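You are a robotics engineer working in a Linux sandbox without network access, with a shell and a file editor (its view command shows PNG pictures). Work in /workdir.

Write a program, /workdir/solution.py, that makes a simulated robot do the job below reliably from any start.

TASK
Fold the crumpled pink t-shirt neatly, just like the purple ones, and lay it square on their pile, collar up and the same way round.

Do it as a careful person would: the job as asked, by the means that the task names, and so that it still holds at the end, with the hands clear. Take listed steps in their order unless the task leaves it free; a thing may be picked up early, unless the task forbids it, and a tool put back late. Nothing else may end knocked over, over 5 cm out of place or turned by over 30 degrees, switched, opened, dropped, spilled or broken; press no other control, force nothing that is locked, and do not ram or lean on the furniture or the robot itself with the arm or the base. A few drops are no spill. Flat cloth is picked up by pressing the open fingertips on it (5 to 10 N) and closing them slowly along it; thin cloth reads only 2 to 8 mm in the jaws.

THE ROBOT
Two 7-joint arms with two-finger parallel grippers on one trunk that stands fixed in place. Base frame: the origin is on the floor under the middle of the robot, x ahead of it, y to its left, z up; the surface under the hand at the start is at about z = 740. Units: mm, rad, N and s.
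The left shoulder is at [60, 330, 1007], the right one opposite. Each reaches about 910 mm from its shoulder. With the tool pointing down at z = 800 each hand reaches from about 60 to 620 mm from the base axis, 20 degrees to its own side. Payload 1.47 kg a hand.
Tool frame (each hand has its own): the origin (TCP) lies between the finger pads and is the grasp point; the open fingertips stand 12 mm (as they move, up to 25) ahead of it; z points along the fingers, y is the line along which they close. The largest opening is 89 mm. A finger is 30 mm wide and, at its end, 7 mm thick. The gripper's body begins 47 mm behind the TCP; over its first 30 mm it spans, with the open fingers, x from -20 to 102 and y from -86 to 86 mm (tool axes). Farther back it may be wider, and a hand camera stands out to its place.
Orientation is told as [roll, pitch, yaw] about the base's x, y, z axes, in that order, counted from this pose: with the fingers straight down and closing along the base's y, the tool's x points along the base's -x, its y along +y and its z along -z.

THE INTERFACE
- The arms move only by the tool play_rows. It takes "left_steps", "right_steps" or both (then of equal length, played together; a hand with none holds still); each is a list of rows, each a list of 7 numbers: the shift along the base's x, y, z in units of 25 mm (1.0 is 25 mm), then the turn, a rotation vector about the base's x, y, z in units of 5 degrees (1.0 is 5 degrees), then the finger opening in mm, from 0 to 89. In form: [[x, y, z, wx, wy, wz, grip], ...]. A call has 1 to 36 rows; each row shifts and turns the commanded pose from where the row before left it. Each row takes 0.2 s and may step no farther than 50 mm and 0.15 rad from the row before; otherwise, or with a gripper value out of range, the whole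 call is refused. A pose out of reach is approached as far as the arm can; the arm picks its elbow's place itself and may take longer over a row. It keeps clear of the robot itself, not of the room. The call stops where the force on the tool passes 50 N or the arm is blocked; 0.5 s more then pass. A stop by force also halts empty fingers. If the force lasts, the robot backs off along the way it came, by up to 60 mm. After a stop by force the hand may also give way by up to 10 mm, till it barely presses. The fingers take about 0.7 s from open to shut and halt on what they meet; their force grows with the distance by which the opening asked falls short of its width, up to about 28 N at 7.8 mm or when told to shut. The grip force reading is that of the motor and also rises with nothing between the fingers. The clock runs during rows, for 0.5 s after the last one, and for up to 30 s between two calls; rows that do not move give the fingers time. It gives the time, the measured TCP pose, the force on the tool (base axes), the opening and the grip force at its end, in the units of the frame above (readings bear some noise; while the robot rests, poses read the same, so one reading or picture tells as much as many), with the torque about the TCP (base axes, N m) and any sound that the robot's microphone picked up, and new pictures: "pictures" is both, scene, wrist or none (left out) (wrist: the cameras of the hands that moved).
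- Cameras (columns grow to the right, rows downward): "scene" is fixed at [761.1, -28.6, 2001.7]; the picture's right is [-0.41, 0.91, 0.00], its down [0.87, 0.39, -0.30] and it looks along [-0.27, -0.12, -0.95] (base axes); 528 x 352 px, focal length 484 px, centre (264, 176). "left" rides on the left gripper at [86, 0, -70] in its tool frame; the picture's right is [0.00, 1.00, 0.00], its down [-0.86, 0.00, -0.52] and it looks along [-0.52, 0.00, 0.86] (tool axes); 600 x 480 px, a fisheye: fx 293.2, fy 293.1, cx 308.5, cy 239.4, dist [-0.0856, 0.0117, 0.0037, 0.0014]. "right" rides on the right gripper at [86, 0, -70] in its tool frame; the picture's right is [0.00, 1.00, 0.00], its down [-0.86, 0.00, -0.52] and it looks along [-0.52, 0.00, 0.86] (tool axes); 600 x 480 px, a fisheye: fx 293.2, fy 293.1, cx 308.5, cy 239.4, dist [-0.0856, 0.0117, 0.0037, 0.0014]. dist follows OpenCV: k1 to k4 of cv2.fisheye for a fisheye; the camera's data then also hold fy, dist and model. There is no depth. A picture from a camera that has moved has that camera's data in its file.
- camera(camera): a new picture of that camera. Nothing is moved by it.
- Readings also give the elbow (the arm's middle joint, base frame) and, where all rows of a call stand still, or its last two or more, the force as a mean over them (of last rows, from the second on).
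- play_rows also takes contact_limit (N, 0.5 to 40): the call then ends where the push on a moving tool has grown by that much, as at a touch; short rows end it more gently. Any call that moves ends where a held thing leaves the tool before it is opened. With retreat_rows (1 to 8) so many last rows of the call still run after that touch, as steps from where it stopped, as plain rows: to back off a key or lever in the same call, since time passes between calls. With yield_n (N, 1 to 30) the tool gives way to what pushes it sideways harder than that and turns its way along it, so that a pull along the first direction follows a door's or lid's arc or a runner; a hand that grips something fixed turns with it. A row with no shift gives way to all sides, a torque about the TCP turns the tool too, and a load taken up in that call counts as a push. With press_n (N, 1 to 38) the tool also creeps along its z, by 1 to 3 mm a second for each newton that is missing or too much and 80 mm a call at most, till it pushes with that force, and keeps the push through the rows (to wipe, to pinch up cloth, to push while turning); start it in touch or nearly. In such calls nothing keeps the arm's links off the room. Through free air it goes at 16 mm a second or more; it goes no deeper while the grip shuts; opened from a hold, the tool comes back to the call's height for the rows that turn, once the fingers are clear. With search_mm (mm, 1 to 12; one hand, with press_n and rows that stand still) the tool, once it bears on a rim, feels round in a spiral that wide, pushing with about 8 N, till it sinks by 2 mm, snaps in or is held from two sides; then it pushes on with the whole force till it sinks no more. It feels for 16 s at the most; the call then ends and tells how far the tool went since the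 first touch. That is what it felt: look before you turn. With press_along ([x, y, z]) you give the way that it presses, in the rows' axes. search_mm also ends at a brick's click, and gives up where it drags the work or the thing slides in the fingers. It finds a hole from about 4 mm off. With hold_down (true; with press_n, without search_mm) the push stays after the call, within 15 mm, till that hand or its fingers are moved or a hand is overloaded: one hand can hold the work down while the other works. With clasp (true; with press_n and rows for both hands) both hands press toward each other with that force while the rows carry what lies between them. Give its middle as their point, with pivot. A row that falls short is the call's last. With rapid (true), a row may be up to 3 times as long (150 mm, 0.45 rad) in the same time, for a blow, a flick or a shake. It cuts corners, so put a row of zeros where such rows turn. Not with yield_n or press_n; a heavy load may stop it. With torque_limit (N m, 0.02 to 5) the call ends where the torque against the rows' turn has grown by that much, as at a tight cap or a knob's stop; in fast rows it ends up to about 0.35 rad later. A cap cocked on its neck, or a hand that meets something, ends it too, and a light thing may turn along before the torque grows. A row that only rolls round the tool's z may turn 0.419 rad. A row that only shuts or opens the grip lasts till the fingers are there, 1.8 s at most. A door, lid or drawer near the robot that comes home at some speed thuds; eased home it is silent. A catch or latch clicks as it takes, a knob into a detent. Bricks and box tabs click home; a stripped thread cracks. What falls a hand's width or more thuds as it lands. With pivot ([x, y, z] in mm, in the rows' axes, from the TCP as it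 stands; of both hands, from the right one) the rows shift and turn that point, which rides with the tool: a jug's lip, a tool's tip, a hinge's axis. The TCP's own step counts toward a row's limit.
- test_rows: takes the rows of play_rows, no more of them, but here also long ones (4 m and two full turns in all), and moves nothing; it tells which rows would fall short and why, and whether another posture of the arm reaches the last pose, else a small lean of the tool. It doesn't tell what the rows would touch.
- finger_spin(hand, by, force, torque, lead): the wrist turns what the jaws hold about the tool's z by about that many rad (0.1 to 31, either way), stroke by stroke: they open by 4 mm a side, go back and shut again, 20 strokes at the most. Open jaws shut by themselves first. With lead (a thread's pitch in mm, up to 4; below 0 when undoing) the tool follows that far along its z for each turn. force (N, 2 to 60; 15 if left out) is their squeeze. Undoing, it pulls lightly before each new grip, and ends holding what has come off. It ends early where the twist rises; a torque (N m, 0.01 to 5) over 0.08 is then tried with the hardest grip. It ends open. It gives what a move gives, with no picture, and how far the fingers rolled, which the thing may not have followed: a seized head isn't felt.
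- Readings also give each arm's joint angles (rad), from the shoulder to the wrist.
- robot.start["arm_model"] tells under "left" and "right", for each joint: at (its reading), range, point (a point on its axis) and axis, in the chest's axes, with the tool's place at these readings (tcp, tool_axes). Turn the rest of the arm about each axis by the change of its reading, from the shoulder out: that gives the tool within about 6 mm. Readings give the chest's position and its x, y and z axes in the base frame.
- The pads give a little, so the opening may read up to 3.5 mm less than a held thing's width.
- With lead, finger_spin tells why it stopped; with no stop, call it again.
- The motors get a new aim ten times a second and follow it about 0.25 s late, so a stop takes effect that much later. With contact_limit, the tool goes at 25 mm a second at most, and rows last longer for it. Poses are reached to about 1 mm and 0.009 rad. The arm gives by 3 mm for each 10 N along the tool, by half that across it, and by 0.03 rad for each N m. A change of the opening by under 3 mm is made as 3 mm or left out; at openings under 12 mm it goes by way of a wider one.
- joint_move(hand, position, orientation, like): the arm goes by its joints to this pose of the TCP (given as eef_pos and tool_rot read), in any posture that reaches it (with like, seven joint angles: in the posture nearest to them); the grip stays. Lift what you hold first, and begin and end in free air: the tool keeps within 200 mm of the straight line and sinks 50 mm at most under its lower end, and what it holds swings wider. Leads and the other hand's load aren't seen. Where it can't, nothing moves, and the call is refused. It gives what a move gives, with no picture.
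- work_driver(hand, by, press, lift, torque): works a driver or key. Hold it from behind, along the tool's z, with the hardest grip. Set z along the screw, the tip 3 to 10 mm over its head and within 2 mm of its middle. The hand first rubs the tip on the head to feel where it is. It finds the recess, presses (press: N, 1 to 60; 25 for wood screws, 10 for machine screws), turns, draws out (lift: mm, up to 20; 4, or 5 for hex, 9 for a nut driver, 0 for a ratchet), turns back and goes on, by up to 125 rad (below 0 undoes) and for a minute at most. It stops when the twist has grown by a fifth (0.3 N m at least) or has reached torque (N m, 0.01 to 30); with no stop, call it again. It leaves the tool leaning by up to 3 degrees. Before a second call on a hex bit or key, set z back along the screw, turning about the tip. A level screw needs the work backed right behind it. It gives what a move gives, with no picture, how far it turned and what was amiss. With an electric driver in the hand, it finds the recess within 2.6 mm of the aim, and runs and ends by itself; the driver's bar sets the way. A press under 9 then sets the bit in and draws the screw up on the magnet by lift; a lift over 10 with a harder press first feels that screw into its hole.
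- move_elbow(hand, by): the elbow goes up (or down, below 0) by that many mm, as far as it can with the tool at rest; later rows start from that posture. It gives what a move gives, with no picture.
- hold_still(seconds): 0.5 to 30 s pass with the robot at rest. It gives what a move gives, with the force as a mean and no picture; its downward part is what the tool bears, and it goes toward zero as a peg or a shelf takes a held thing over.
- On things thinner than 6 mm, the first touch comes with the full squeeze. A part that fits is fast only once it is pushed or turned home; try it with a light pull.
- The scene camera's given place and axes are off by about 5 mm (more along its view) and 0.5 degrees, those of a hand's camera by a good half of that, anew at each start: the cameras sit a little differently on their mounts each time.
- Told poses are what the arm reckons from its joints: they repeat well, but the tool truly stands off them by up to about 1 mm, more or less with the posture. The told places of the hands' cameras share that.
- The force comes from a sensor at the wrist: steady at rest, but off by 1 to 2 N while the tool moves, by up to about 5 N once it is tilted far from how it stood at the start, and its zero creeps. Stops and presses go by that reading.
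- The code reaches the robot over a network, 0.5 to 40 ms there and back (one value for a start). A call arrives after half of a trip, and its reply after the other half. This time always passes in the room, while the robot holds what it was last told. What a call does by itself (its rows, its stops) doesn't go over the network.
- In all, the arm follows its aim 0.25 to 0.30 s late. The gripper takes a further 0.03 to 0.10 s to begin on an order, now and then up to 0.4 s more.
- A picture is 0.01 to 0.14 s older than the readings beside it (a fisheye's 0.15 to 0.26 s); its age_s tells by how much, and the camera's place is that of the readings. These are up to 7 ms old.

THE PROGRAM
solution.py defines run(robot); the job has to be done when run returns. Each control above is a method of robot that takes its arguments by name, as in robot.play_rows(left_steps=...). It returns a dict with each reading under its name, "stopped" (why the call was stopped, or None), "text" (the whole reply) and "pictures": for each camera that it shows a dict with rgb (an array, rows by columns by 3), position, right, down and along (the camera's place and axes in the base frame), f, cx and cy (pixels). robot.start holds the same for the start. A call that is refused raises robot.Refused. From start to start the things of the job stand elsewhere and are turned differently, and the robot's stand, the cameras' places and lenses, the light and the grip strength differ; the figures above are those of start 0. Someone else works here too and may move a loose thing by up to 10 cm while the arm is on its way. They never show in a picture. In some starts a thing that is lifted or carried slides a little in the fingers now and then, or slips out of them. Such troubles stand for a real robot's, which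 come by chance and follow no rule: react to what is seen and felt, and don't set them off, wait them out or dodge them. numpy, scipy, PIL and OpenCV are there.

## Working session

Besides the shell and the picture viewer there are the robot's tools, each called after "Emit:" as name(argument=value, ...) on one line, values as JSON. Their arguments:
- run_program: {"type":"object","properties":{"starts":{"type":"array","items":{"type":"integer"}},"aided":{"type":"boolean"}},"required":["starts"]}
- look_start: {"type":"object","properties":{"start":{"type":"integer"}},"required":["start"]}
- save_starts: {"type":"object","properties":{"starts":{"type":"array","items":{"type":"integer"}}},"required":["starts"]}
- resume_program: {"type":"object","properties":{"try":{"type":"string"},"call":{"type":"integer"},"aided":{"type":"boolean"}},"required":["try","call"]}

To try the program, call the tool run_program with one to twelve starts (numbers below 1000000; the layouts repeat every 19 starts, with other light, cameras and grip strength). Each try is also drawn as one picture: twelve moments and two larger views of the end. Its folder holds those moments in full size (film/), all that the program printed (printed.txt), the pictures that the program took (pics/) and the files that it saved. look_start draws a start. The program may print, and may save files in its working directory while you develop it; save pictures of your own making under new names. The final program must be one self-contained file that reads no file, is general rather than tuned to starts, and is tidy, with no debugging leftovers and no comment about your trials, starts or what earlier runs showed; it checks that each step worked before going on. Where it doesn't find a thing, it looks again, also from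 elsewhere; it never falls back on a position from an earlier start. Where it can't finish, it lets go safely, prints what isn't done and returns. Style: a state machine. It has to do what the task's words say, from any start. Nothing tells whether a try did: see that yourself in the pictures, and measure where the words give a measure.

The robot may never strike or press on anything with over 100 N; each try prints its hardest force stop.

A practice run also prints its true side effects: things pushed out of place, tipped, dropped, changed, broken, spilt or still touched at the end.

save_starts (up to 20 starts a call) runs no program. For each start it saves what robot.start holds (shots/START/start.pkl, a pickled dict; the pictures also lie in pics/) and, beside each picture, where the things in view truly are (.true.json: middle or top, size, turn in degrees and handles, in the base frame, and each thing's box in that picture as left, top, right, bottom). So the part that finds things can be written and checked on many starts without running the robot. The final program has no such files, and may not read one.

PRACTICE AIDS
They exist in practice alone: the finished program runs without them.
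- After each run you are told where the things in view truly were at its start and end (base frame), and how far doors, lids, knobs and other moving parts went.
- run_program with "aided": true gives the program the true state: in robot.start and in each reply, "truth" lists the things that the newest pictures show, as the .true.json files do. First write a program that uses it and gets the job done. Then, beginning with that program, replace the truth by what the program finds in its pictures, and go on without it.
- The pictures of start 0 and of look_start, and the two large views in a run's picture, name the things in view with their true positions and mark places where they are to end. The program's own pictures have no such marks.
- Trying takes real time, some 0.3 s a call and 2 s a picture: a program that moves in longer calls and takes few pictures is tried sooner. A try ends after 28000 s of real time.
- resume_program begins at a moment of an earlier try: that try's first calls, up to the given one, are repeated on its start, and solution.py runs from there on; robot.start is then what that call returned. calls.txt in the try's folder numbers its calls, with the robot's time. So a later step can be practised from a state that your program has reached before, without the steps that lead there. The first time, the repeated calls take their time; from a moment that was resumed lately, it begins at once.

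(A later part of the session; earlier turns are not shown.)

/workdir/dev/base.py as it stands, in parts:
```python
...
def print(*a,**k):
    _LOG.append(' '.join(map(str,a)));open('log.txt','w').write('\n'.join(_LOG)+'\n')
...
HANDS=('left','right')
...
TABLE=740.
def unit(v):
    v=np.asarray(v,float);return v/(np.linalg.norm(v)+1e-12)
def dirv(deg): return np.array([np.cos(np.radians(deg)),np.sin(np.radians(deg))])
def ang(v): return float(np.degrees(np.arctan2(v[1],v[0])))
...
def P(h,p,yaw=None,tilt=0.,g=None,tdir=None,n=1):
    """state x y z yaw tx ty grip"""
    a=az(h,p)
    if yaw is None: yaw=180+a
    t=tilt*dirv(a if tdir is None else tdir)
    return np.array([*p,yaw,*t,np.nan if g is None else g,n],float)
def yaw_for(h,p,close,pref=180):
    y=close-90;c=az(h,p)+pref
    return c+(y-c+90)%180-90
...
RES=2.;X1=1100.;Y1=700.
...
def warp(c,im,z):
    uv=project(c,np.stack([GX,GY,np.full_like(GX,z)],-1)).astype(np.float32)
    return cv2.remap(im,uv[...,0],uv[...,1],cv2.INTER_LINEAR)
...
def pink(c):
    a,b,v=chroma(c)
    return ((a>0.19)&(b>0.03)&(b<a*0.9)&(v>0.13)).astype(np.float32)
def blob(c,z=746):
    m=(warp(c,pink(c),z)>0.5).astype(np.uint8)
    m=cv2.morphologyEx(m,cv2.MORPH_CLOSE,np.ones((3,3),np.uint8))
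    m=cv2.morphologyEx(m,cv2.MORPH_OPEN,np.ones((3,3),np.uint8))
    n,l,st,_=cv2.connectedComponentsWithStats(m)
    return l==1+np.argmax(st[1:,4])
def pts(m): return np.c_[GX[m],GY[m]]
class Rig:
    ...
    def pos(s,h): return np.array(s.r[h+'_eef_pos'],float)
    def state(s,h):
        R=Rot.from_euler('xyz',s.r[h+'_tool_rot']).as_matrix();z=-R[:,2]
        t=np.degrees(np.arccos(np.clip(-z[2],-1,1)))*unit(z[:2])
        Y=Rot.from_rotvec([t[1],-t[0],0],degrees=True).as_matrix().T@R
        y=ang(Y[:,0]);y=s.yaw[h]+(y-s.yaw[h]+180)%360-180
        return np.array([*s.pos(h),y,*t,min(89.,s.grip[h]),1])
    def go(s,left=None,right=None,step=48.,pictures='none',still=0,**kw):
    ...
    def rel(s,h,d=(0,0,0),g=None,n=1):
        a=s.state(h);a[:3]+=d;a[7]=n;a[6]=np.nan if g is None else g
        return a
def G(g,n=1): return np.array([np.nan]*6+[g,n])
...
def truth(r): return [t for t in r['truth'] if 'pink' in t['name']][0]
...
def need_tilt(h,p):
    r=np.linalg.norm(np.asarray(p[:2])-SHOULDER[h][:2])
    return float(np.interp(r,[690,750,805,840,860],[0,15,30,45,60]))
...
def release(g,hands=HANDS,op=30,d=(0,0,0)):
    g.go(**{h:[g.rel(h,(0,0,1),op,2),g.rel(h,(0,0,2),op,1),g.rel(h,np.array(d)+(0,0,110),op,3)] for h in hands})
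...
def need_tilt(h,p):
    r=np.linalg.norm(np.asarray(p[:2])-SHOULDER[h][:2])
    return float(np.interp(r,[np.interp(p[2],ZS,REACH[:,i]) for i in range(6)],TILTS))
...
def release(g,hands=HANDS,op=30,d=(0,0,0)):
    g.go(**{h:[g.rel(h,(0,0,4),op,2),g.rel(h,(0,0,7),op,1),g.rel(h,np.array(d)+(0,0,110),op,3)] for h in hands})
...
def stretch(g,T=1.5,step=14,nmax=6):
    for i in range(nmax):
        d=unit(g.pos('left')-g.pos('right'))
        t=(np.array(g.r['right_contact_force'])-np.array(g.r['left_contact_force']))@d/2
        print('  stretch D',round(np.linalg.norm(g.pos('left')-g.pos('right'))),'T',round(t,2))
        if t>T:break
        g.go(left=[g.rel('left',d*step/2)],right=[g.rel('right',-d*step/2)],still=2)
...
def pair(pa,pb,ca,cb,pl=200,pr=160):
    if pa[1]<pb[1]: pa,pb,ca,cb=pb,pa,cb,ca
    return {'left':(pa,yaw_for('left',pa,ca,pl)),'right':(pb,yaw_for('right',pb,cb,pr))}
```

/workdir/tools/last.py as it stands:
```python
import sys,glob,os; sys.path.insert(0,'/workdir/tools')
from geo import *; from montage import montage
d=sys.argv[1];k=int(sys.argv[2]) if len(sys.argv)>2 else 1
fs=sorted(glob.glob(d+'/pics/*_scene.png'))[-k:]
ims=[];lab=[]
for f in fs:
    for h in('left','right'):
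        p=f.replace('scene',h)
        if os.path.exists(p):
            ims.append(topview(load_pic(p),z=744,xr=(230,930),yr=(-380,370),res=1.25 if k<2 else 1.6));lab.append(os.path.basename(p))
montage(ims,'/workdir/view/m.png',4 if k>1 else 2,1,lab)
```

View /workdir/view/m.png

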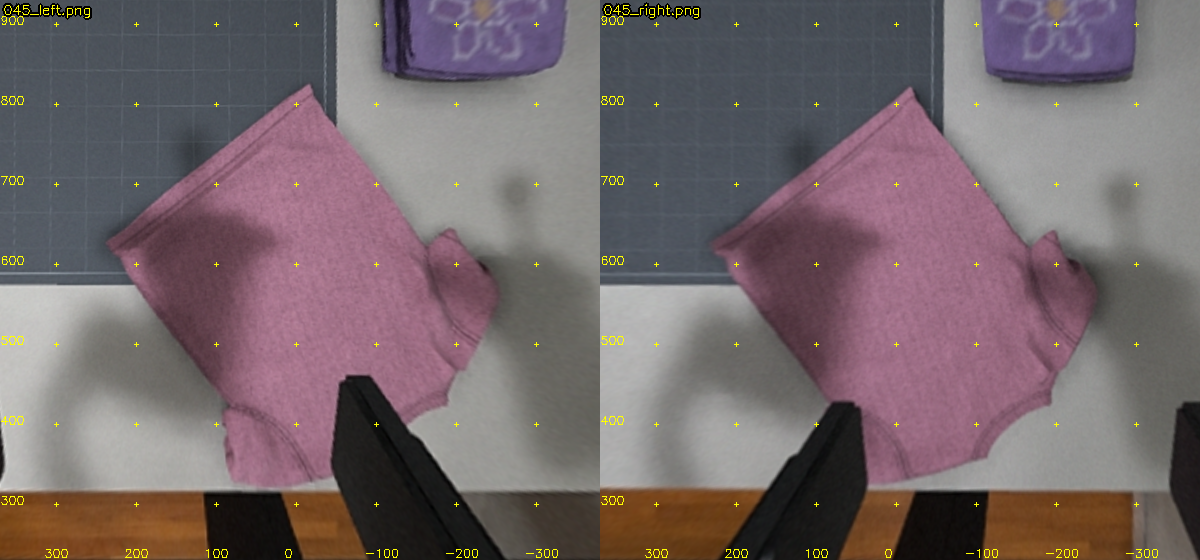

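```bash
cd /workdir && cat >> dev/base.py <<'EOF'
def PT(h,p,yaw,g=None,n=1,lean=(0,0),level=False):
    s=P(h,p,yaw,need_tilt(h,p),g,n=n);s[4:6]+=lean
    if level:
        d=dirv(yaw);c=unit(s[4:6])@d
        s[4:6]=d*np.linalg.norm(s[4:6])*np.sign(c)/max(abs(c),0.8)*(abs(c)>0.3)
    return s
def zoff(s):
    t=np.radians(np.hypot(s[4],s[5]));return 24*np.cos(t)+15*np.sin(t)-24
def pinch2(g,spec,op=36,F=6,z=772,pictures='none',lean={}):
    W={}
    for h,(xy,yaw) in spec.items():
        a=PT(h,(*xy,840),yaw,op,lean=lean.get(h,(0,0)),level=True);b=PT(h,(*xy,z),yaw,lean=lean.get(h,(0,0)),level=True);b[2]+=zoff(b);W[h]=[a,b]
    g.go(**W)
    g.go(**{h:[G(op,3),G(0)] for h in spec},press_n=F,press_along=[0,0,-1],pictures=pictures)
def look(g,x=490,z=1220,y=-10):
    g.go(left=[P('left',(x,y+140,z),180,12,89,tdir=0)],right=[P('right',(x,y-140,z),180,12,89,tdir=0)],pictures='both',still=2)
    return g.r
def geom(g):
    t=truth(look(g));oc=np.array(t['own_corners'],float)[:,:2];hem=oc[:2].mean(0)
    u=unit(np.array(t['neck'][:2])-hem);v=np.array([u[1],-u[0]])
    H=oc[:2] if (oc[0]-oc[1])@v>0 else oc[1::-1];S=oc[2:] if (oc[2]-oc[3])@v>0 else oc[:1:-1]
    return hem,u,v,H,S,np.array(t['neck'][:2])
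def fold(g,goals,k=0.75,lean={},zend=778,pictures='none'):
    W={h:[] for h in goals}
    for h,q in goals.items():
        p=g.pos(h);r=np.linalg.norm(q-p[:2])/2;u=unit(q-p[:2]);t0=g.state(h)[4:6]
        e=PT(h,(*q,zend),g.yaw[h],lean=lean.get(h,(0,0)));ze=zend+zoff(e)
        for t in np.linspace(0,np.pi,10)[1:]:
            xy=p[:2]+u*r*(1-np.cos(t));z=p[2]+k*r*np.sin(t)+(ze-p[2])*t/np.pi
            s=PT(h,(*xy,z),g.yaw[h]);s[4:6]=t0+(e[4:6]-t0)*t/np.pi
            W[h].append(s)
    g.go(**W,pictures=pictures)
EOF
cat > dev/e9.py <<'EOF'
def sleeve(g,hem,u,v,s):
    p=pts(blob(g.r['pictures']['left' if s>0 else 'right']));U=(p-hem)@u;V=(p-hem)@v*s
    k=U>200;m=V[k].max();k&=V>m-30
    print('sleeve',s,U[k].mean(),m)
    return hem+u*U[k].mean()+v*s*(m-17),m-17
def run(robot):
    g=Rig(robot)
    hem,u,v,H,S,N=geom(g)
    a,_=sleeve(g,hem,u,v,1);b,_=sleeve(g,hem,u,v,-1)
    pinch2(g,pair(a,b,ang(u),ang(u),270,130),op=28)
    g.go(**{h:[g.rel(h,(0,0,35))] for h in HANDS},still=1)
    stretch(g,0.8,step=16,nmax=5)
    g.go(**{h:[g.rel(h,(0,0,-31))] for h in HANDS})
    release(g)
    hem,u,v,H,S,N=geom(g)
    a,va=sleeve(g,hem,u,v,1);b,vb=sleeve(g,hem,u,v,-1)
    for s,c,w,Hc in((1,a,va,H[0]),(-1,b,vb,H[1])):
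        d=unit(s*v-u);hc=Hc-18*d
        spec={'left':(hc,yaw_for('left',hc,ang(d)+90,225)),'right':(c,yaw_for('right',c,ang(u),100 if s>0 else 130))}
        pinch2(g,spec,op=30,lean={'right':15*v} if s>0 else {})
        mir=lambda p:p-2*v*((p-hem)@v-s*93)
        fold(g,{'left':mir(hc),'right':mir(c)},lean={'right':15*v} if s<0 else {},zend=780 if s>0 else 784,pictures='both')
        release(g)
        look(g)
EOF
cat dev/base.py dev/e9.py > solution.py
```

```text
(no output)
```

Emit:
resume_program(try="runs/010_start2", call=29, aided=true)

```text
start 2: the program ran to its end; ended at 153 s after 20 calls; force stops 0; side effects: none; picture: runs/011_start2/film.png
truly, at the start (base frame, mm): pink t-shirt middle [669.0, -165.0, 773.0], its own corners (two of the hem, then the upper outer ends) [[655.0, -212.0, 741.0], [655.0, -147.0, 741.0], [647.0, -80.0, 741.0], [711.0, -227.0, 741.0]], the middle of its top edge [664.0, -121.0, 779.0], 19% lying open
truly, at the end (base frame, mm): pink t-shirt middle [545.0, -20.0, 754.0], its own corners (two of the hem, then the upper outer ends) [[684.0, 142.0, 758.0], [729.0, 75.0, 765.0], [460.0, -59.0, 769.0], [488.0, -75.0, 758.0]], the middle of its top edge [424.0, -115.0, 742.0], 33% lying open
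```

```bash
cd /workdir; cat runs/011_start2/log.txt; ls runs/011_start2/pics | grep png | tr '\n' ' '; cat runs/011_start2/calls.txt | tail -3; python3 tools/last.py runs/011_start2 6
```

```text
#1 t=97.6 rows=7 dt=2.0 real=5  L [490, 130, 1220, 180, 12, 0] z1219.5 F[0.4, 0.2, 0.2] w88.8 e[87, 310, 1303] R [490, -149, 1220, 180, 12, 0] z1220.4 F[0.0, 0.2, -0.3] w88.8 e[80, -316, 1304]
    T [[630, 234, 750], [822, -10, 742], [590, -205, 741], [368, 68, 751]] neck [403.0, -144.0, 742.0] open 0.91 top 773.0
sleeve 1 315.40626037093165 215.33103257453408
sleeve -1 309.29875503564955 189.17045213082125
#2 t=102.1 rows=19 dt=4.5 real=8  L [356, 73, 772, 308, 0, 0] z772.3 F[-0.1, 0.1, 0.1] w28.5 e[143, 284, 1289] R [591, -215, 774, 128, 0, 0] z773.5 F[0.6, 0.2, 2.5] w27.6 e[246, -293, 1236]
#3 t=108.3 rows=4 dt=6.2 real=70  L [358, 72, 768, 308, 1, 0] z767.7 F[0.9, 0.4, 5.7] w3.3 e[145, 281, 1288] R [592, -215, 772, 128, 0, 0] z772.5 F[0.8, 0.8, 6.3] w6.9 e[247, -293, 1235]
#4 t=109.8 rows=2 dt=1.5 real=14  L [356, 72, 799, 308, 0, 0] z798.7 F[0.1, 0.4, 0.2] w3.3 e[117, 290, 1296] R [590, -216, 804, 128, 0, 0] z803.6 F[0.1, 0.1, -0.2] w3.6 e[232, -296, 1247]
  stretch D 371 T -0.11
#5 t=110.9 rows=3 dt=1.1 real=9  L [352, 78, 799, 308, 0, 0] z798.9 F[0.2, 0.0, -0.1] w3.3 e[111, 292, 1298] R [595, -222, 804, 128, 0, 0] z803.7 F[-0.1, 0.1, 0.0] w3.6 e[235, -297, 1245]
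  stretch D 386 T 0.13
#6 t=112.0 rows=3 dt=1.1 real=8  L [347, 85, 799, 308, 0, 0] z798.8 F[0.4, -0.2, 0.0] w3.3 e[105, 294, 1299] R [600, -228, 804, 128, 0, 0] z804.0 F[-0.4, 0.3, -0.2] w3.6 e[238, -298, 1243]
  stretch D 402 T 0.45
#7 t=113.2 rows=3 dt=1.2 real=9  L [341, 90, 799, 308, 0, 0] z798.8 F[0.9, -0.8, 0.0] w3.3 e[98, 297, 1300] R [605, -234, 804, 128, 0, 0] z803.7 F[-0.8, 1.4, -0.1] w3.6 e[241, -300, 1241]
  stretch D 418 T 1.39
#8 t=114.0 rows=1 dt=0.8 real=7  L [341, 90, 769, 308, 0, 0] z769.0 F[1.0, -0.3, 3.2] w3.3 e[127, 288, 1294] R [605, -234, 774, 128, 0, 0] z773.5 F[-0.1, 1.4, 2.3] w3.6 e[254, -298, 1231]
#9 t=115.7 rows=6 dt=1.7 real=12  L [341, 91, 877, 308, 0, 0] z877.2 F[0.3, 0.4, 0.0] w29.7 e[37, 317, 1303] R [605, -234, 883, 128, 0, 0] z883.4 F[0.0, 0.0, 0.2] w29.7 e[210, -305, 1263]
#10 t=120.1 rows=19 dt=4.4 real=7  L [491, 130, 1221, 180, 12, 0] z1221.1 F[0.2, 0.1, 0.0] w88.8 e[91, 313, 1303] R [489, -149, 1220, 180, 12, 0] z1219.5 F[0.0, 0.3, -0.6] w88.8 e[79, -316, 1304]
    T [[619, 228, 751], [810, -19, 742], [604, -236, 741], [362, 99, 748]] neck [426.0, -115.0, 742.0] open 0.85 top 773.0
sleeve 1 293.25714022227504 225.98221213971067
sleeve -1 294.34540010005014 221.20439472616977
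#11 t=123.5 rows=13 dt=3.4 real=7  L [616, 210, 772, 262, 0, 0] z772.4 F[0.3, 0.0, 0.6] w29.7 e[257, 267, 1221] R [354, 93, 775, 127, -9, 12] z774.8 F[-0.4, -0.3, 0.5] w30.3 e[199, -228, 1249]
#12 t=129.6 rows=4 dt=6.1 real=50  L [618, 210, 767, 262, 0, 0] z766.7 F[0.2, 0.5, 6.0] w3.9 e[260, 267, 1218] R [356, 94, 771, 127, -9, 12] z770.7 F[-0.5, -0.5, 5.9] w4.8 e[201, -226, 1248]
#13 t=132.2 rows=9 dt=2.6 real=30  L [675, 130, 775, 262, 0, 0] z775.4 F[0.1, 0.1, 0.8] w3.9 e[294, 236, 1166] R [495, -92, 778, 127, 0, 0] z777.6 F[-0.2, 0.2, 2.3] w4.5 e[206, -266, 1258]
    T [[678, 148, 757], [810, -12, 742], [603, -236, 741], [498, -97, 751]] neck [426.0, -118.0, 742.0] open 0.58 top 775.0
#14 t=133.9 rows=6 dt=1.7 real=18  L [675, 131, 885, 262, 0, 0] z885.1 F[0.0, 0.2, -0.6] w29.7 e[271, 246, 1199] R [494, -92, 886, 127, 0, 0] z886.1 F[-0.5, 0.3, -0.4] w29.7 e[154, -287, 1286]
#15 t=137.1 rows=13 dt=3.2 real=10  L [490, 129, 1220, 180, 12, 0] z1220.3 F[0.3, 0.3, 0.2] w88.8 e[91, 313, 1303] R [490, -150, 1221, 180, 12, 0] z1220.6 F[0.2, 0.3, -0.4] w88.8 e[80, -317, 1304]
    T [[673, 150, 758], [810, -12, 742], [603, -236, 741], [500, -96, 771]] neck [425.0, -117.0, 742.0] open 0.59 top 787.0
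#16 t=141.0 rows=13 dt=3.9 real=15  L [793, -17, 776, 172, 33, -5] z776.3 F[0.2, 0.3, 0.1] w30.3 e[316, 194, 1074] R [604, -235, 772, 128, 0, 0] z772.4 F[0.2, -0.1, 1.1] w30.3 e[253, -293, 1230]
#17 t=143.3 rows=4 dt=2.3 real=24  L [794, -18, 770, 172, 34, -5] z770.0 F[-0.3, 1.0, 5.9] w2.1 e[317, 193, 1068] R [606, -235, 771, 128, 0, 0] z770.7 F[0.6, 0.1, 5.8] w4.8 e[254, -294, 1230]
#18 t=146.5 rows=9 dt=3.2 real=40  L [730, 64, 780, 172, 6, -3] z779.5 F[0.1, 0.1, 0.2] w2.1 e[324, 241, 1112] R [468, -60, 784, 128, -9, 12] z783.5 F[-0.2, -0.4, 2.7] w4.8 e[208, -270, 1258]
    T [[684, 142, 758], [728, 56, 750], [462, -54, 753], [485, -75, 752]] neck [424.0, -115.0, 742.0] open 0.32 top 782.0
#19 t=149.0 rows=6 dt=2.5 real=19  L [730, 64, 888, 172, 6, -3] z887.5 F[0.1, 0.2, 0.2] w30.0 e[311, 243, 1142] R [468, -59, 893, 128, -10, 12] z892.8 F[-0.4, -0.3, 0.3] w30.0 e[158, -288, 1285]
#20 t=152.5 rows=11 dt=3.5 real=7  L [490, 130, 1221, 180, 12, 0] z1221.3 F[0.2, 0.1, 0.0] w88.8 e[88, 312, 1303] R [490, -151, 1220, 180, 12, 0] z1220.3 F[-0.3, 0.2, -0.5] w88.5 e[80, -316, 1304]
    T [[684, 142, 758], [729, 75, 765], [460, -59, 769], [488, -75, 758]] neck [424.0, -115.0, 742.0] open 0.33 top 792.0
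047_left.png 047_right.png 047_scene.png 048_left.png 048_right.png 048_scene.png 059_left.png 059_right.png 059_scene.png 063_left.png 063_right.png 063_scene.png 065_left.png 065_right.png 065_scene.png 068_left.png 068_right.png 068_scene.png 070_left.png 070_right.png 070_scene.png 47 146.5 s play_rows
48 149.0 s play_rows
49 152.5 s play_rows
```

View /workdir/view/m.png

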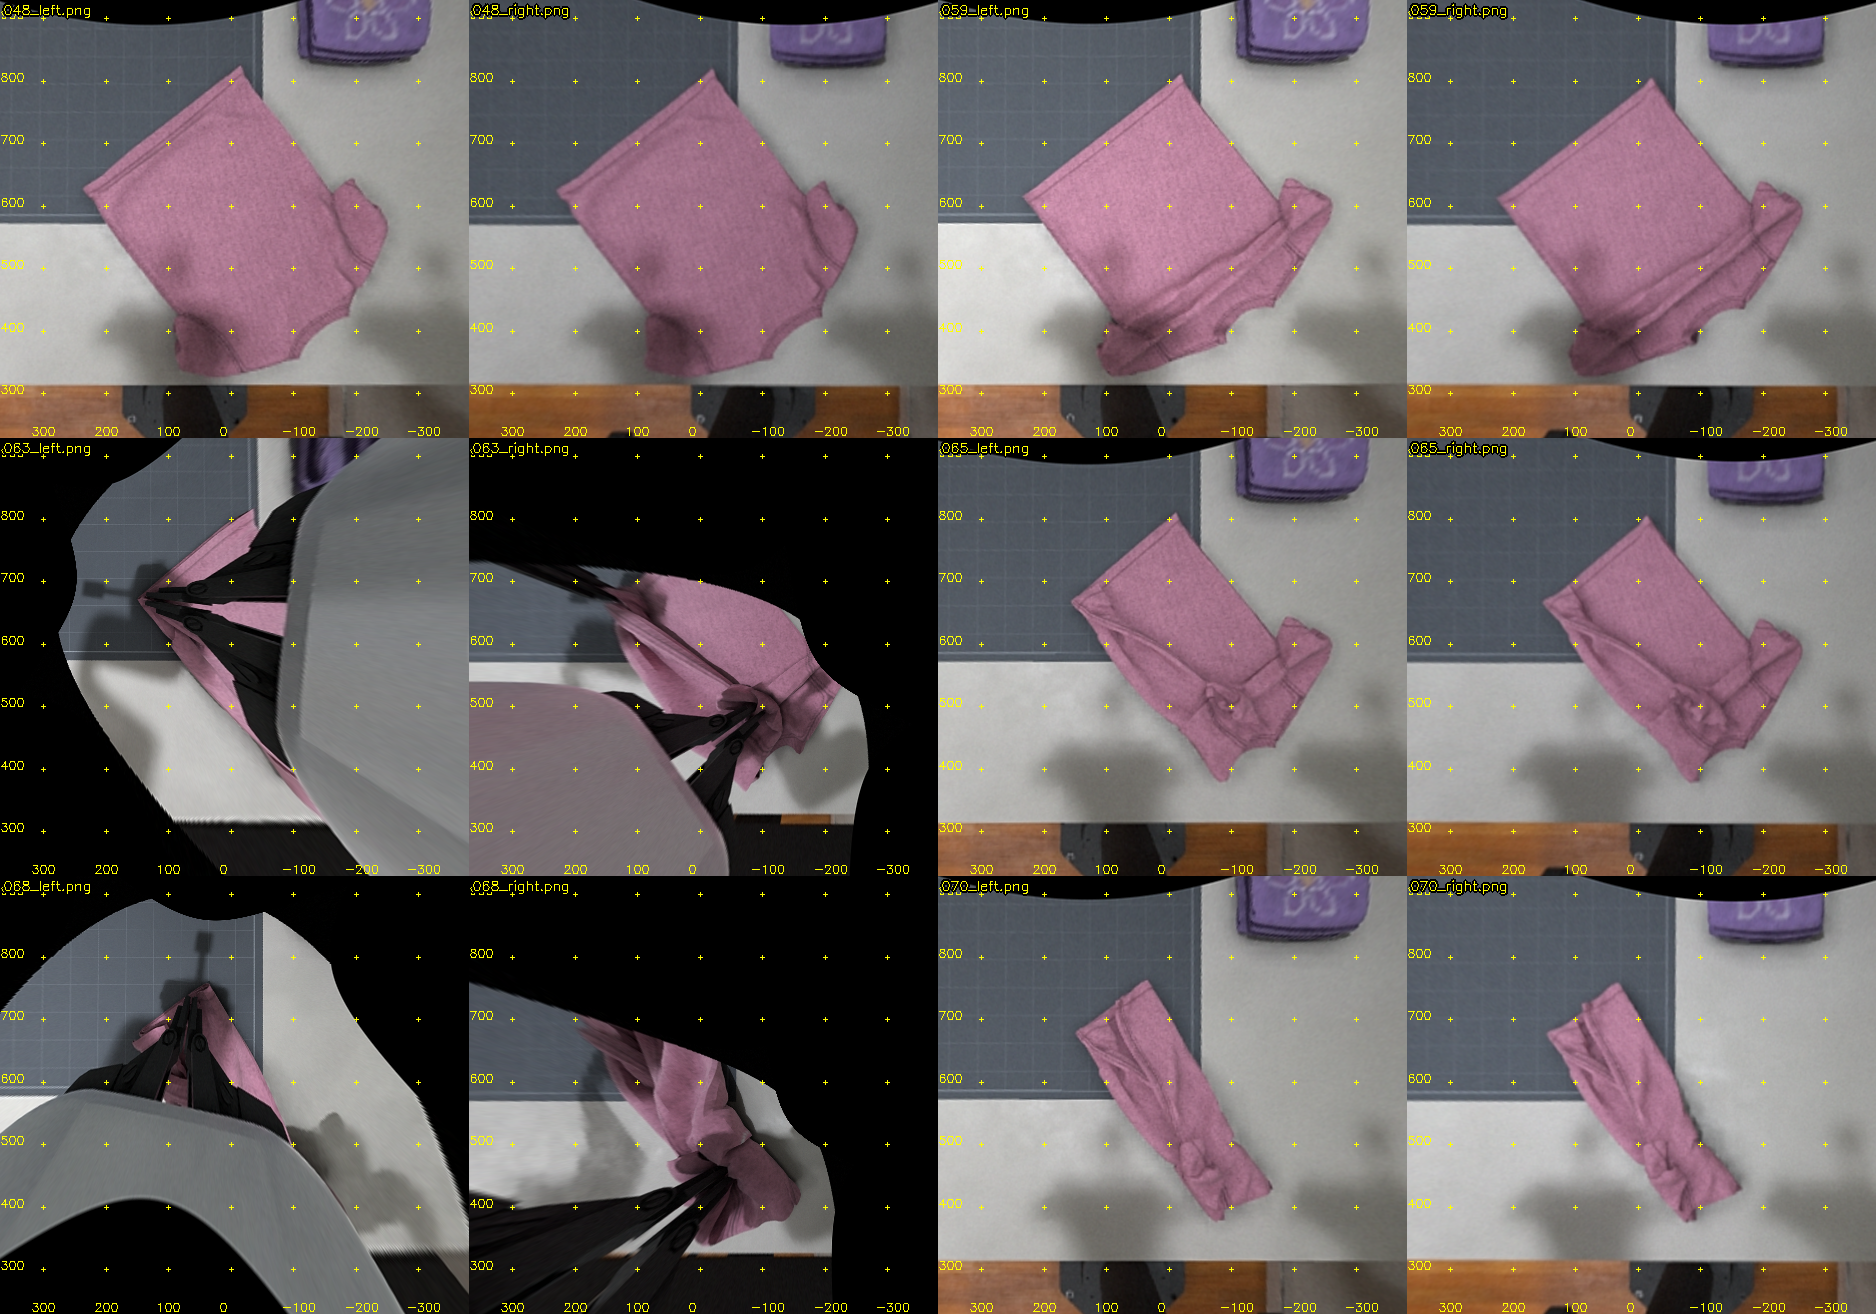

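View /workdir/runs/011_start2/film.png

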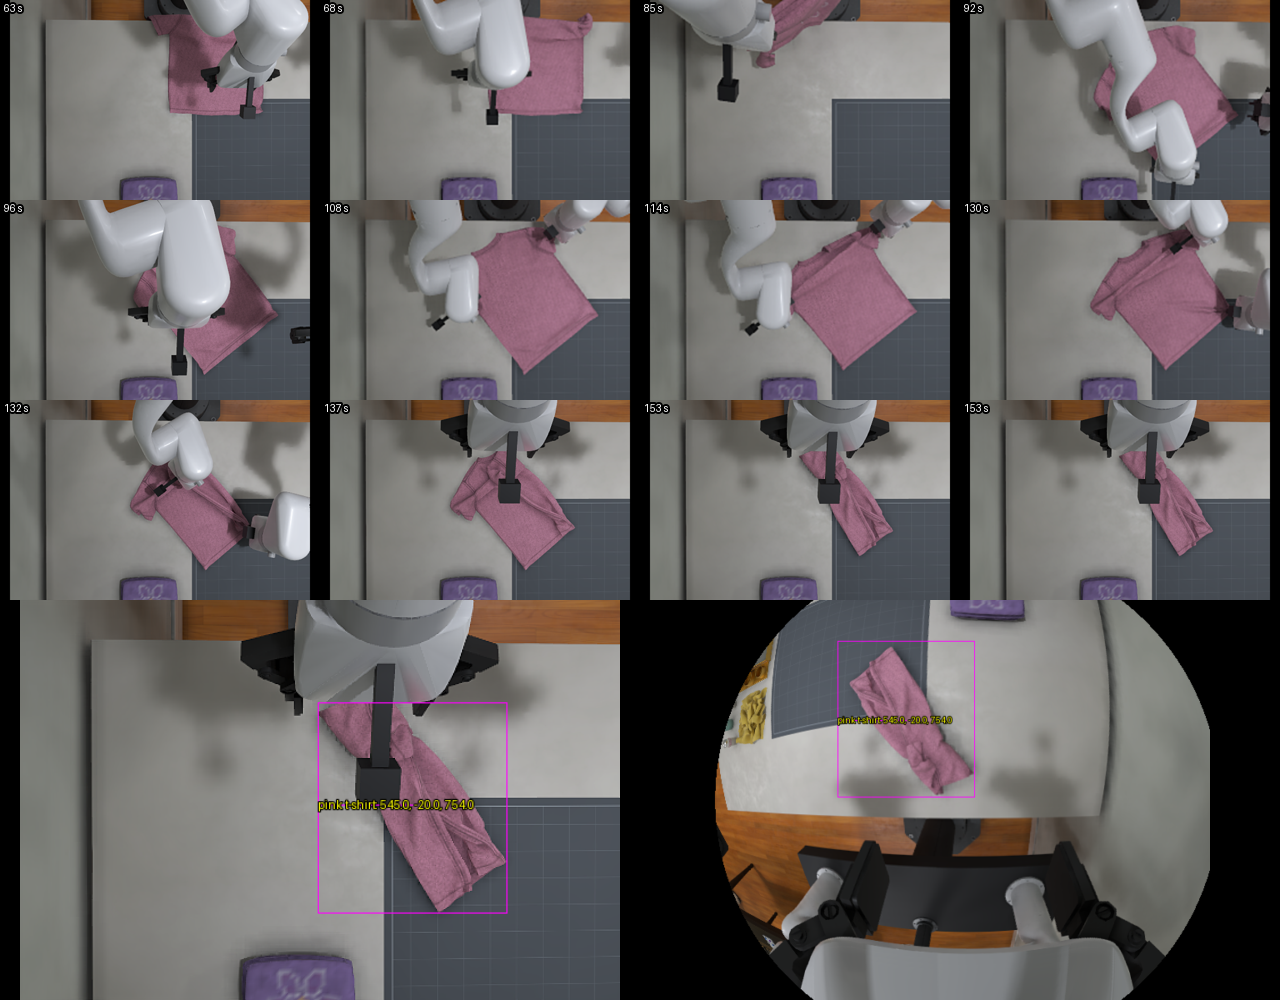

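```bash
cd /workdir && cat >> dev/base.py <<'EOF'
def mask(g):
    p=g.r['pictures'];m=sum(warp(p[h],pink(p[h]),745) for h in HANDS)/2
    m=(cv2.GaussianBlur(m,(0,0),1.2)>0.5).astype(np.uint8)
    n,l,st,_=cv2.connectedComponentsWithStats(m);m=(l==1+np.argmax(st[1:,4])).astype(np.uint8)
    c=max(cv2.findContours(m,cv2.RETR_EXTERNAL,cv2.CHAIN_APPROX_NONE)[0],key=len)
    return cv2.drawContours(np.zeros_like(m),[c],-1,1,-1)>0
def rim(m,p,d):
    p=np.array(p,float)
    while m[int(round((X1-p[0])/RES)),int(round((Y1-p[1])/RES))]: p=p+d
    return p
EOF
cat > dev/e10.py <<'EOF'
def relay(g,end,ndir,L,T=0.8,relax=4,twist=0,shake=False):
    pl,pr=g.pos('left')[:2],g.pos('right')[:2];D=np.linalg.norm(pl-pr);a0=ang(pl-pr);m0=(pl+pr)/2
    n=dirv(ndir);a1=ang(np.array([-n[1],n[0]])*np.sign(n[0]));y0=dict(g.yaw);end=np.array(end,float)
    def at(m,z,a,D,tw=0):
        return {h:PT(h,(*(m+s*D/2*dirv(a)),z),y0[h]+a-a0-s*tw) for h,s in (('left',1),('right',-1))}
    top=end+n*(L+15);zt=TABLE+L+60;mid=np.array([min(top[0],560),top[1]])
    W=[at(m0+(20,0),810,a0,D)]+[at(m0+(mid-m0)*u,810+(zt-810)*u,a0+(a1-a0)*u,D,twist*u) for u in (0.5,1)]
    g.go(**{h:[w[h] for w in W] for h in HANDS},still=2)
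    stretch(g,T,step=12);D=np.linalg.norm(g.pos('left')-g.pos('right'))
    if shake:
        g.go(**{h:[g.rel(h,(0,0,90)),g.rel(h),g.rel(h,(0,0,90)),g.rel(h)] for h in HANDS},step=140,rapid=True,still=2)
    W=[at(top,zt,a1,D,twist)]
    g.go(**{h:[w[h] for w in W] for h in HANDS},step=40,still=2,pictures='both')
    W=[at(top+(end-top)*u,zt+(772-zt)*v,a1,D-relax*v**4,twist*w) for u,v,w in ((0.02,0.1,1),(0.3,0.37,1),(0.6,0.67,1),(0.9,0.95,0),(1,1,0))]
    g.go(**{h:[w[h] for w in W] for h in HANDS},step=40,pictures='both')
def run(robot):
    g=Rig(robot)
    for vv,tw in ((165,0),(165,35)):
        hem,u,v,H,S,N=geom(g);m=mask(g)
        dl=unit(u*0.87+v*0.5);dr=unit(u*0.87-v*0.5)
        a=rim(m,hem+u*290+v*vv,u)-8*dl;b=rim(m,hem+u*290-v*vv,u)-8*dr
        print('grips',a,b,(a-hem)@u,(b-hem)@u)
        pinch2(g,pair(a,b,ang(dl),ang(dr),250,130),op=26)
        relay(g,(405,10),0,335,twist=tw,shake=tw==0)
        release(g,op=22)
    geom(g)
EOF
cat dev/base.py dev/e10.py > solution.py
```

```text
(no output)
```

Emit:
resume_program(try="runs/010_start2", call=29, aided=true)

```text
start 2: the program ran to its end; ended at 139 s after 18 calls; force stops 0; side effects: none; picture: runs/012_start2/film.png
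truly, at the start (base frame, mm): pink t-shirt middle [669.0, -165.0, 773.0], its own corners (two of the hem, then the upper outer ends) [[655.0, -212.0, 741.0], [655.0, -147.0, 741.0], [647.0, -80.0, 741.0], [711.0, -227.0, 741.0]], the middle of its top edge [664.0, -121.0, 779.0], 19% lying open
truly, at the end (base frame, mm): pink t-shirt middle [554.0, 9.0, 744.0], its own corners (two of the hem, then the upper outer ends) [[782.0, 157.0, 751.0], [768.0, -141.0, 748.0], [453.0, -231.0, 745.0], [471.0, 219.0, 748.0]], the middle of its top edge [358.0, 10.0, 742.0], 95% lying open
```

```bash
cd /workdir; cat runs/012_start2/log.txt; ls runs/012_start2/pics | grep png | tr '\n' ' '; cat runs/012_start2/calls.txt | tail -3; python3 tools/last.py runs/012_start2 6
```

```text
#1 t=97.6 rows=7 dt=2.0 real=6  L [491, 130, 1220, 180, 12, 0] z1219.8 F[0.2, 0.2, 0.1] w88.8 e[87, 310, 1303] R [490, -149, 1221, 180, 12, 0] z1220.8 F[0.1, 0.2, -0.4] w88.8 e[81, -316, 1304]
    T [[630, 234, 750], [822, -10, 742], [590, -205, 741], [368, 68, 751]] neck [403.0, -144.0, 742.0] open 0.91 top 773.0
grips [336.75242271   8.94710945] [ 546.18029008 -235.97257548] 369.06388844812295 357.06388844812693
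#2 t=101.4 rows=15 dt=3.8 real=12  L [336, 9, 772, 278, 0, 0] z771.9 F[0.2, 0.2, 0.3] w26.4 e[168, 272, 1278] R [546, -237, 772, 158, 0, 0] z772.3 F[-0.2, 0.3, 0.0] w26.1 e[219, -303, 1257]
#3 t=103.5 rows=4 dt=2.1 real=31  L [338, 8, 766, 278, 0, 0] z766.3 F[-0.2, 0.8, 6.1] w2.1 e[172, 269, 1276] R [547, -235, 768, 158, 0, 0] z768.1 F[0.7, 0.9, 5.0] w2.4 e[221, -302, 1256]
#4 t=106.9 rows=14 dt=3.4 real=51  L [559, 172, 1132, 238, 0, 0] z1132.1 F[0.0, 0.1, -0.3] w2.1 e[171, 313, 1283] R [558, -151, 1131, 117, -1, 0] z1131.0 F[-0.1, 0.5, -0.5] w2.4 e[172, -292, 1280]
  stretch D 323 T 0.2
#5 t=108.0 rows=3 dt=1.1 real=13  L [559, 177, 1133, 238, 0, 0] z1132.6 F[0.1, -0.3, -0.2] w2.1 e[170, 314, 1283] R [559, -157, 1132, 118, 0, 0] z1131.5 F[0.1, 0.7, 0.1] w2.4 e[170, -294, 1281]
  stretch D 334 T 0.5
#6 t=109.2 rows=3 dt=1.2 real=12  L [559, 183, 1132, 238, 0, 0] z1132.5 F[0.1, -1.0, -0.3] w2.1 e[168, 315, 1284] R [559, -163, 1132, 118, 0, 0] z1131.5 F[0.0, 1.3, -0.3] w2.4 e[168, -295, 1282]
  stretch D 346 T 1.15
#7 t=112.3 rows=6 dt=3.1 real=41  L [558, 183, 1132, 238, 0, 0] z1132.0 F[0.1, -1.0, -0.1] w2.1 e[167, 314, 1284] R [559, -163, 1132, 118, 0, 0] z1131.7 F[0.1, 1.3, -0.2] w2.4 e[168, -295, 1282]
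#8 t=114.2 rows=7 dt=1.9 real=30  L [756, 183, 1135, 238, 26, -5] z1134.8 F[0.3, -0.6, 0.0] w2.1 e[254, 315, 1232] R [755, -164, 1135, 118, 27, 7] z1134.7 F[-0.3, 0.9, -0.8] w2.4 e[247, -285, 1234]
    T [[827, 145, 744], [793, -151, 753], [753, -218, 1075], [755, 232, 1064]] neck [717.0, 18.0, 1108.0] open 0.21 top 1123.0
#9 t=117.6 rows=14 dt=3.4 real=53  L [405, 181, 772, 238, 0, 0] z772.4 F[0.3, -0.4, 0.2] w2.1 e[139, 311, 1293] R [406, -161, 773, 117, 0, 0] z773.2 F[-0.2, 1.0, 0.3] w2.4 e[138, -294, 1292]
    T [[779, 149, 750], [733, -144, 742], [452, -226, 742], [465, 217, 752]] neck [356.0, 18.0, 752.0] open 0.93 top 774.0
#10 t=119.3 rows=6 dt=1.7 real=12  L [404, 182, 883, 238, 0, 0] z882.9 F[0.5, 0.0, -0.1] w22.5 e[43, 303, 1303] R [405, -162, 882, 117, 1, 0] z882.4 F[-0.2, 0.3, -0.2] w21.9 e[60, -326, 1305]
#11 t=121.9 rows=10 dt=2.6 real=7  L [491, 130, 1220, 180, 12, 0] z1219.5 F[0.0, 0.2, -0.1] w88.8 e[87, 307, 1303] R [490, -150, 1220, 180, 12, 0] z1220.0 F[0.1, 0.0, -0.4] w88.8 e[81, -320, 1304]
    T [[779, 149, 751], [734, -144, 742], [439, -222, 741], [466, 217, 752]] neck [352.0, 22.0, 742.0] open 0.93 top 774.0
grips [401.61034598 180.80911779] [ 392.09720231 -141.13370912] 363.0638884481246 357.0638884481247
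#12 t=124.8 rows=11 dt=2.9 real=9  L [402, 180, 772, 237, 0, 0] z771.8 F[0.7, 0.3, 0.2] w26.1 e[139, 312, 1293] R [392, -141, 772, 117, 0, 0] z772.1 F[-0.2, 0.1, -0.1] w26.1 e[137, -293, 1292]
#13 t=126.5 rows=4 dt=1.7 real=23  L [403, 179, 766, 237, 0, 0] z766.4 F[0.0, -0.3, 6.8] w2.4 e[145, 313, 1292] R [394, -140, 768, 117, 0, 0] z767.7 F[0.6, 0.6, 5.4] w2.4 e[142, -291, 1291]
#14 t=129.2 rows=11 dt=2.7 real=42  L [558, 170, 1132, 204, 0, 0] z1131.6 F[0.1, -1.7, -0.5] w2.4 e[170, 314, 1283] R [558, -150, 1132, 154, 0, -1] z1131.6 F[-0.2, 2.3, -0.3] w2.4 e[173, -294, 1280]
  stretch D 321 T 2.0
#15 t=131.2 rows=7 dt=2.0 real=33  L [755, 171, 1135, 204, 27, -6] z1134.9 F[0.3, -1.2, -0.1] w2.4 e[253, 311, 1233] R [755, -150, 1134, 154, 28, 7] z1134.4 F[-0.3, 1.6, -1.0] w2.4 e[247, -287, 1235]
    T [[830, 162, 743], [797, -144, 747], [813, -207, 1077], [757, 212, 1076]] neck [713.0, 12.0, 1111.0] open 0.25 top 1129.0
#16 t=134.9 rows=15 dt=3.7 real=54  L [405, 169, 773, 239, 0, 0] z772.8 F[0.6, 0.0, 0.4] w2.4 e[143, 308, 1292] R [405, -149, 773, 119, 0, 0] z772.6 F[-0.3, 0.4, 0.0] w2.4 e[142, -291, 1291]
    T [[782, 157, 751], [768, -141, 748], [455, -231, 745], [470, 219, 748]] neck [358.0, 10.0, 742.0] open 0.95 top 761.0
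#17 t=136.7 rows=6 dt=1.8 real=14  L [405, 168, 882, 239, 0, 0] z882.3 F[0.2, 0.4, -0.2] w21.9 e[51, 309, 1304] R [404, -149, 882, 119, 0, 0] z882.3 F[0.3, 0.0, -0.5] w21.6 e[65, -323, 1305]
#18 t=139.2 rows=10 dt=2.5 real=7  L [490, 130, 1220, 180, 12, 0] z1220.0 F[0.3, 0.2, 0.1] w88.8 e[88, 309, 1303] R [491, -150, 1220, 180, 12, -1] z1220.5 F[-0.2, -0.1, -0.4] w88.8 e[84, -318, 1303]
    T [[782, 157, 751], [768, -141, 748], [453, -231, 745], [471, 219, 748]] neck [358.0, 10.0, 742.0] open 0.95 top 761.0
048_left.png 048_right.png 048_scene.png 049_left.png 049_right.png 049_scene.png 058_left.png 058_right.png 058_scene.png 059_left.png 059_right.png 059_scene.png 061_left.png 061_right.png 061_scene.png 066_left.png 066_right.png 066_scene.png 067_left.png 067_right.png 067_scene.png 069_left.png 069_right.png 069_scene.png 45 134.9 s play_rows
46 136.7 s play_rows
47 139.2 s play_rows
```

View /workdir/view/m.png

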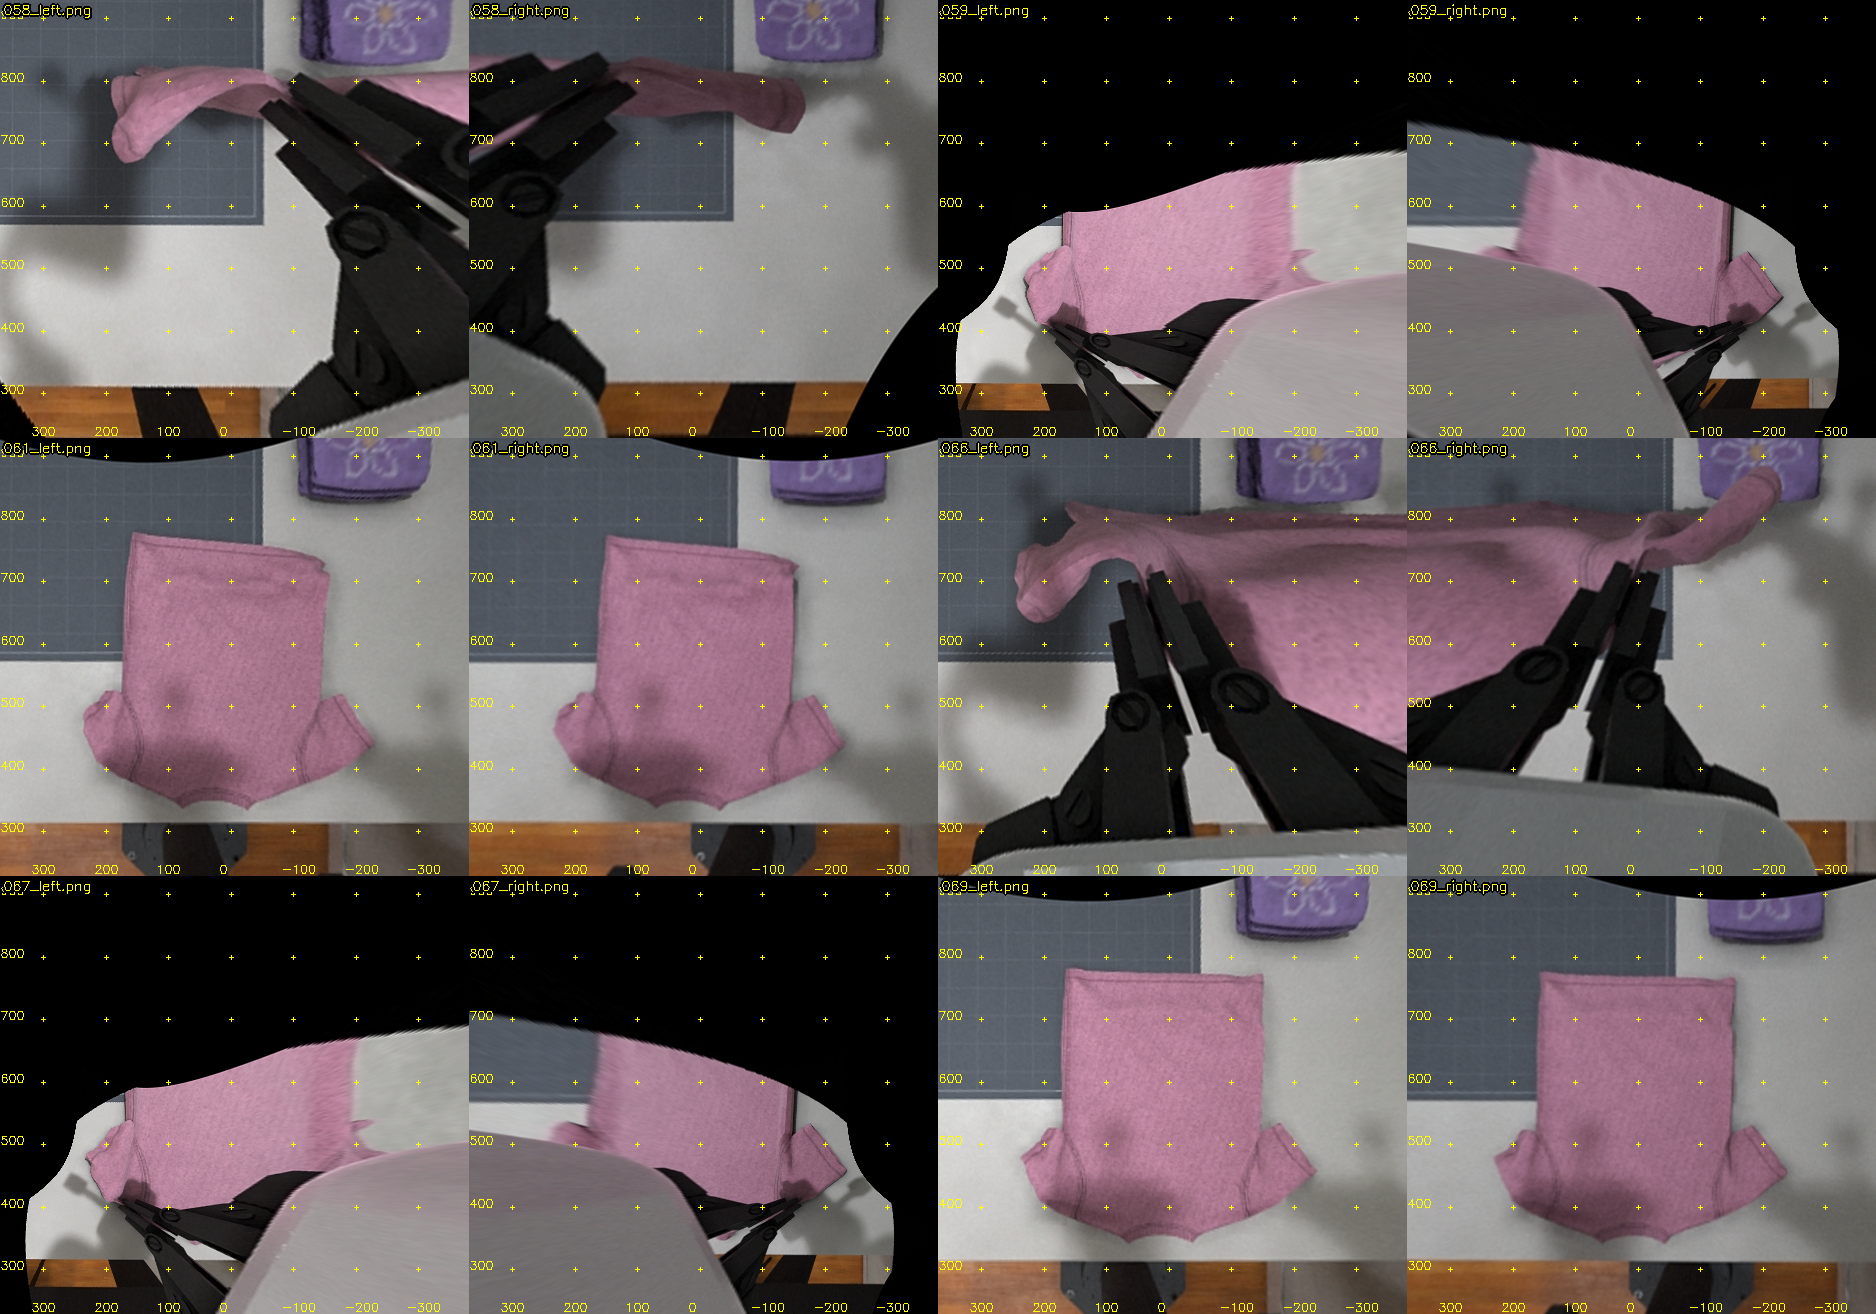

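```bash
cd /workdir && cat >> dev/base.py <<'EOF'
def S(p,yaw,t=(0,0),g=None,n=1): return np.array([*p,yaw,*t,np.nan if g is None else g,n],float)
def pinch3(g,W,op=24,F=6,pictures='none',z=772):
    """W: hand -> (xy,yaw,tilt)"""
    R={}
    for h,(xy,yaw,t) in W.items():
        b=S((*xy,z),yaw,t);b[2]+=zoff(b);a=b.copy();a[2]+=70;a[6]=op;R[h]=[a,b]
    g.go(**R)
    g.go(**{h:[G(op,3),G(0)] for h in W},press_n=F,press_along=[0,0,-1],pictures=pictures)
def carry(g,W,pictures='none',step=35):
    """W: hand -> list of (dx,dy,dz) from the present place"""
    g.go(**{h:[g.rel(h,d) for d in w] for h,w in W.items()},pictures=pictures,step=step)
EOF
cat > dev/e11.py <<'EOF'
def run(robot):
    g=Rig(robot)
    hem,u,v,H,_,N=geom(g)
    for s,far,near in ((1,'left','right'),(-1,'right','left')):
        m=mask(g);p=pts(m);U=(p-hem)@u;V=(p-hem)@v*s
        k=U>200;vt=V[k].max();ut=U[k&(V>vt-14)].mean()
        a=rim(m,hem+u*20+v*s*60,v*s);va=(a-hem)@v*s
        print('side',s,'tip',ut,vt,'hem',va)
        a=a-v*s*5;b=hem+u*ut+v*s*(vt-10)
        yaw=ang(u)%360
        g.go(**{far:[S((680,s*220,1050),yaw,(12,0),24)],near:[S((430,-s*60,1000),yaw,(25,0),24)]})
        pinch3(g,{far:(a,yaw,-u*max(0,need_tilt(far,(*a,770)))),near:(b,yaw,-u*30)},pictures='both')
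        ea=va-17;eb=vt-22;vf=92;da=2*(ea-vf)-14;db=2*(eb-vf)-14
        n=np.r_[-v*s,0];Z=np.array([0,0,1.])
        carry(g,{far:[n*da*0.3+Z*da*0.4,n*da*0.85+Z*da*0.8,n*da+Z*da*0.6,n*da+Z*12],
                 near:[n*db*0.22+Z*db*0.3,n*db*0.58+Z*db*0.55,n*db*0.85+Z*db*0.33,n*db+Z*(14 if s>0 else 20)]},pictures='both')
        release(g,op=20)
        look(g)
EOF
cat dev/base.py dev/e11.py > solution.py
```

```text
(no output)
```

Emit:
resume_program(try="runs/012_start2", call=47, aided=true)

```text
start 2: the program ran to its end; ended at 176 s after 13 calls; force stops 0; side effects: none; picture: runs/013_start2/film.png
truly, at the start (base frame, mm): pink t-shirt middle [669.0, -165.0, 773.0], its own corners (two of the hem, then the upper outer ends) [[655.0, -212.0, 741.0], [655.0, -147.0, 741.0], [647.0, -80.0, 741.0], [711.0, -227.0, 741.0]], the middle of its top edge [664.0, -121.0, 779.0], 19% lying open
truly, at the end (base frame, mm): pink t-shirt middle [557.0, -10.0, 746.0], its own corners (two of the hem, then the upper outer ends) [[783.0, 70.0, 767.0], [772.0, -134.0, 747.0], [451.0, -228.0, 745.0], [467.0, 18.0, 748.0]], the middle of its top edge [361.0, 14.0, 742.0], 77% lying open
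```

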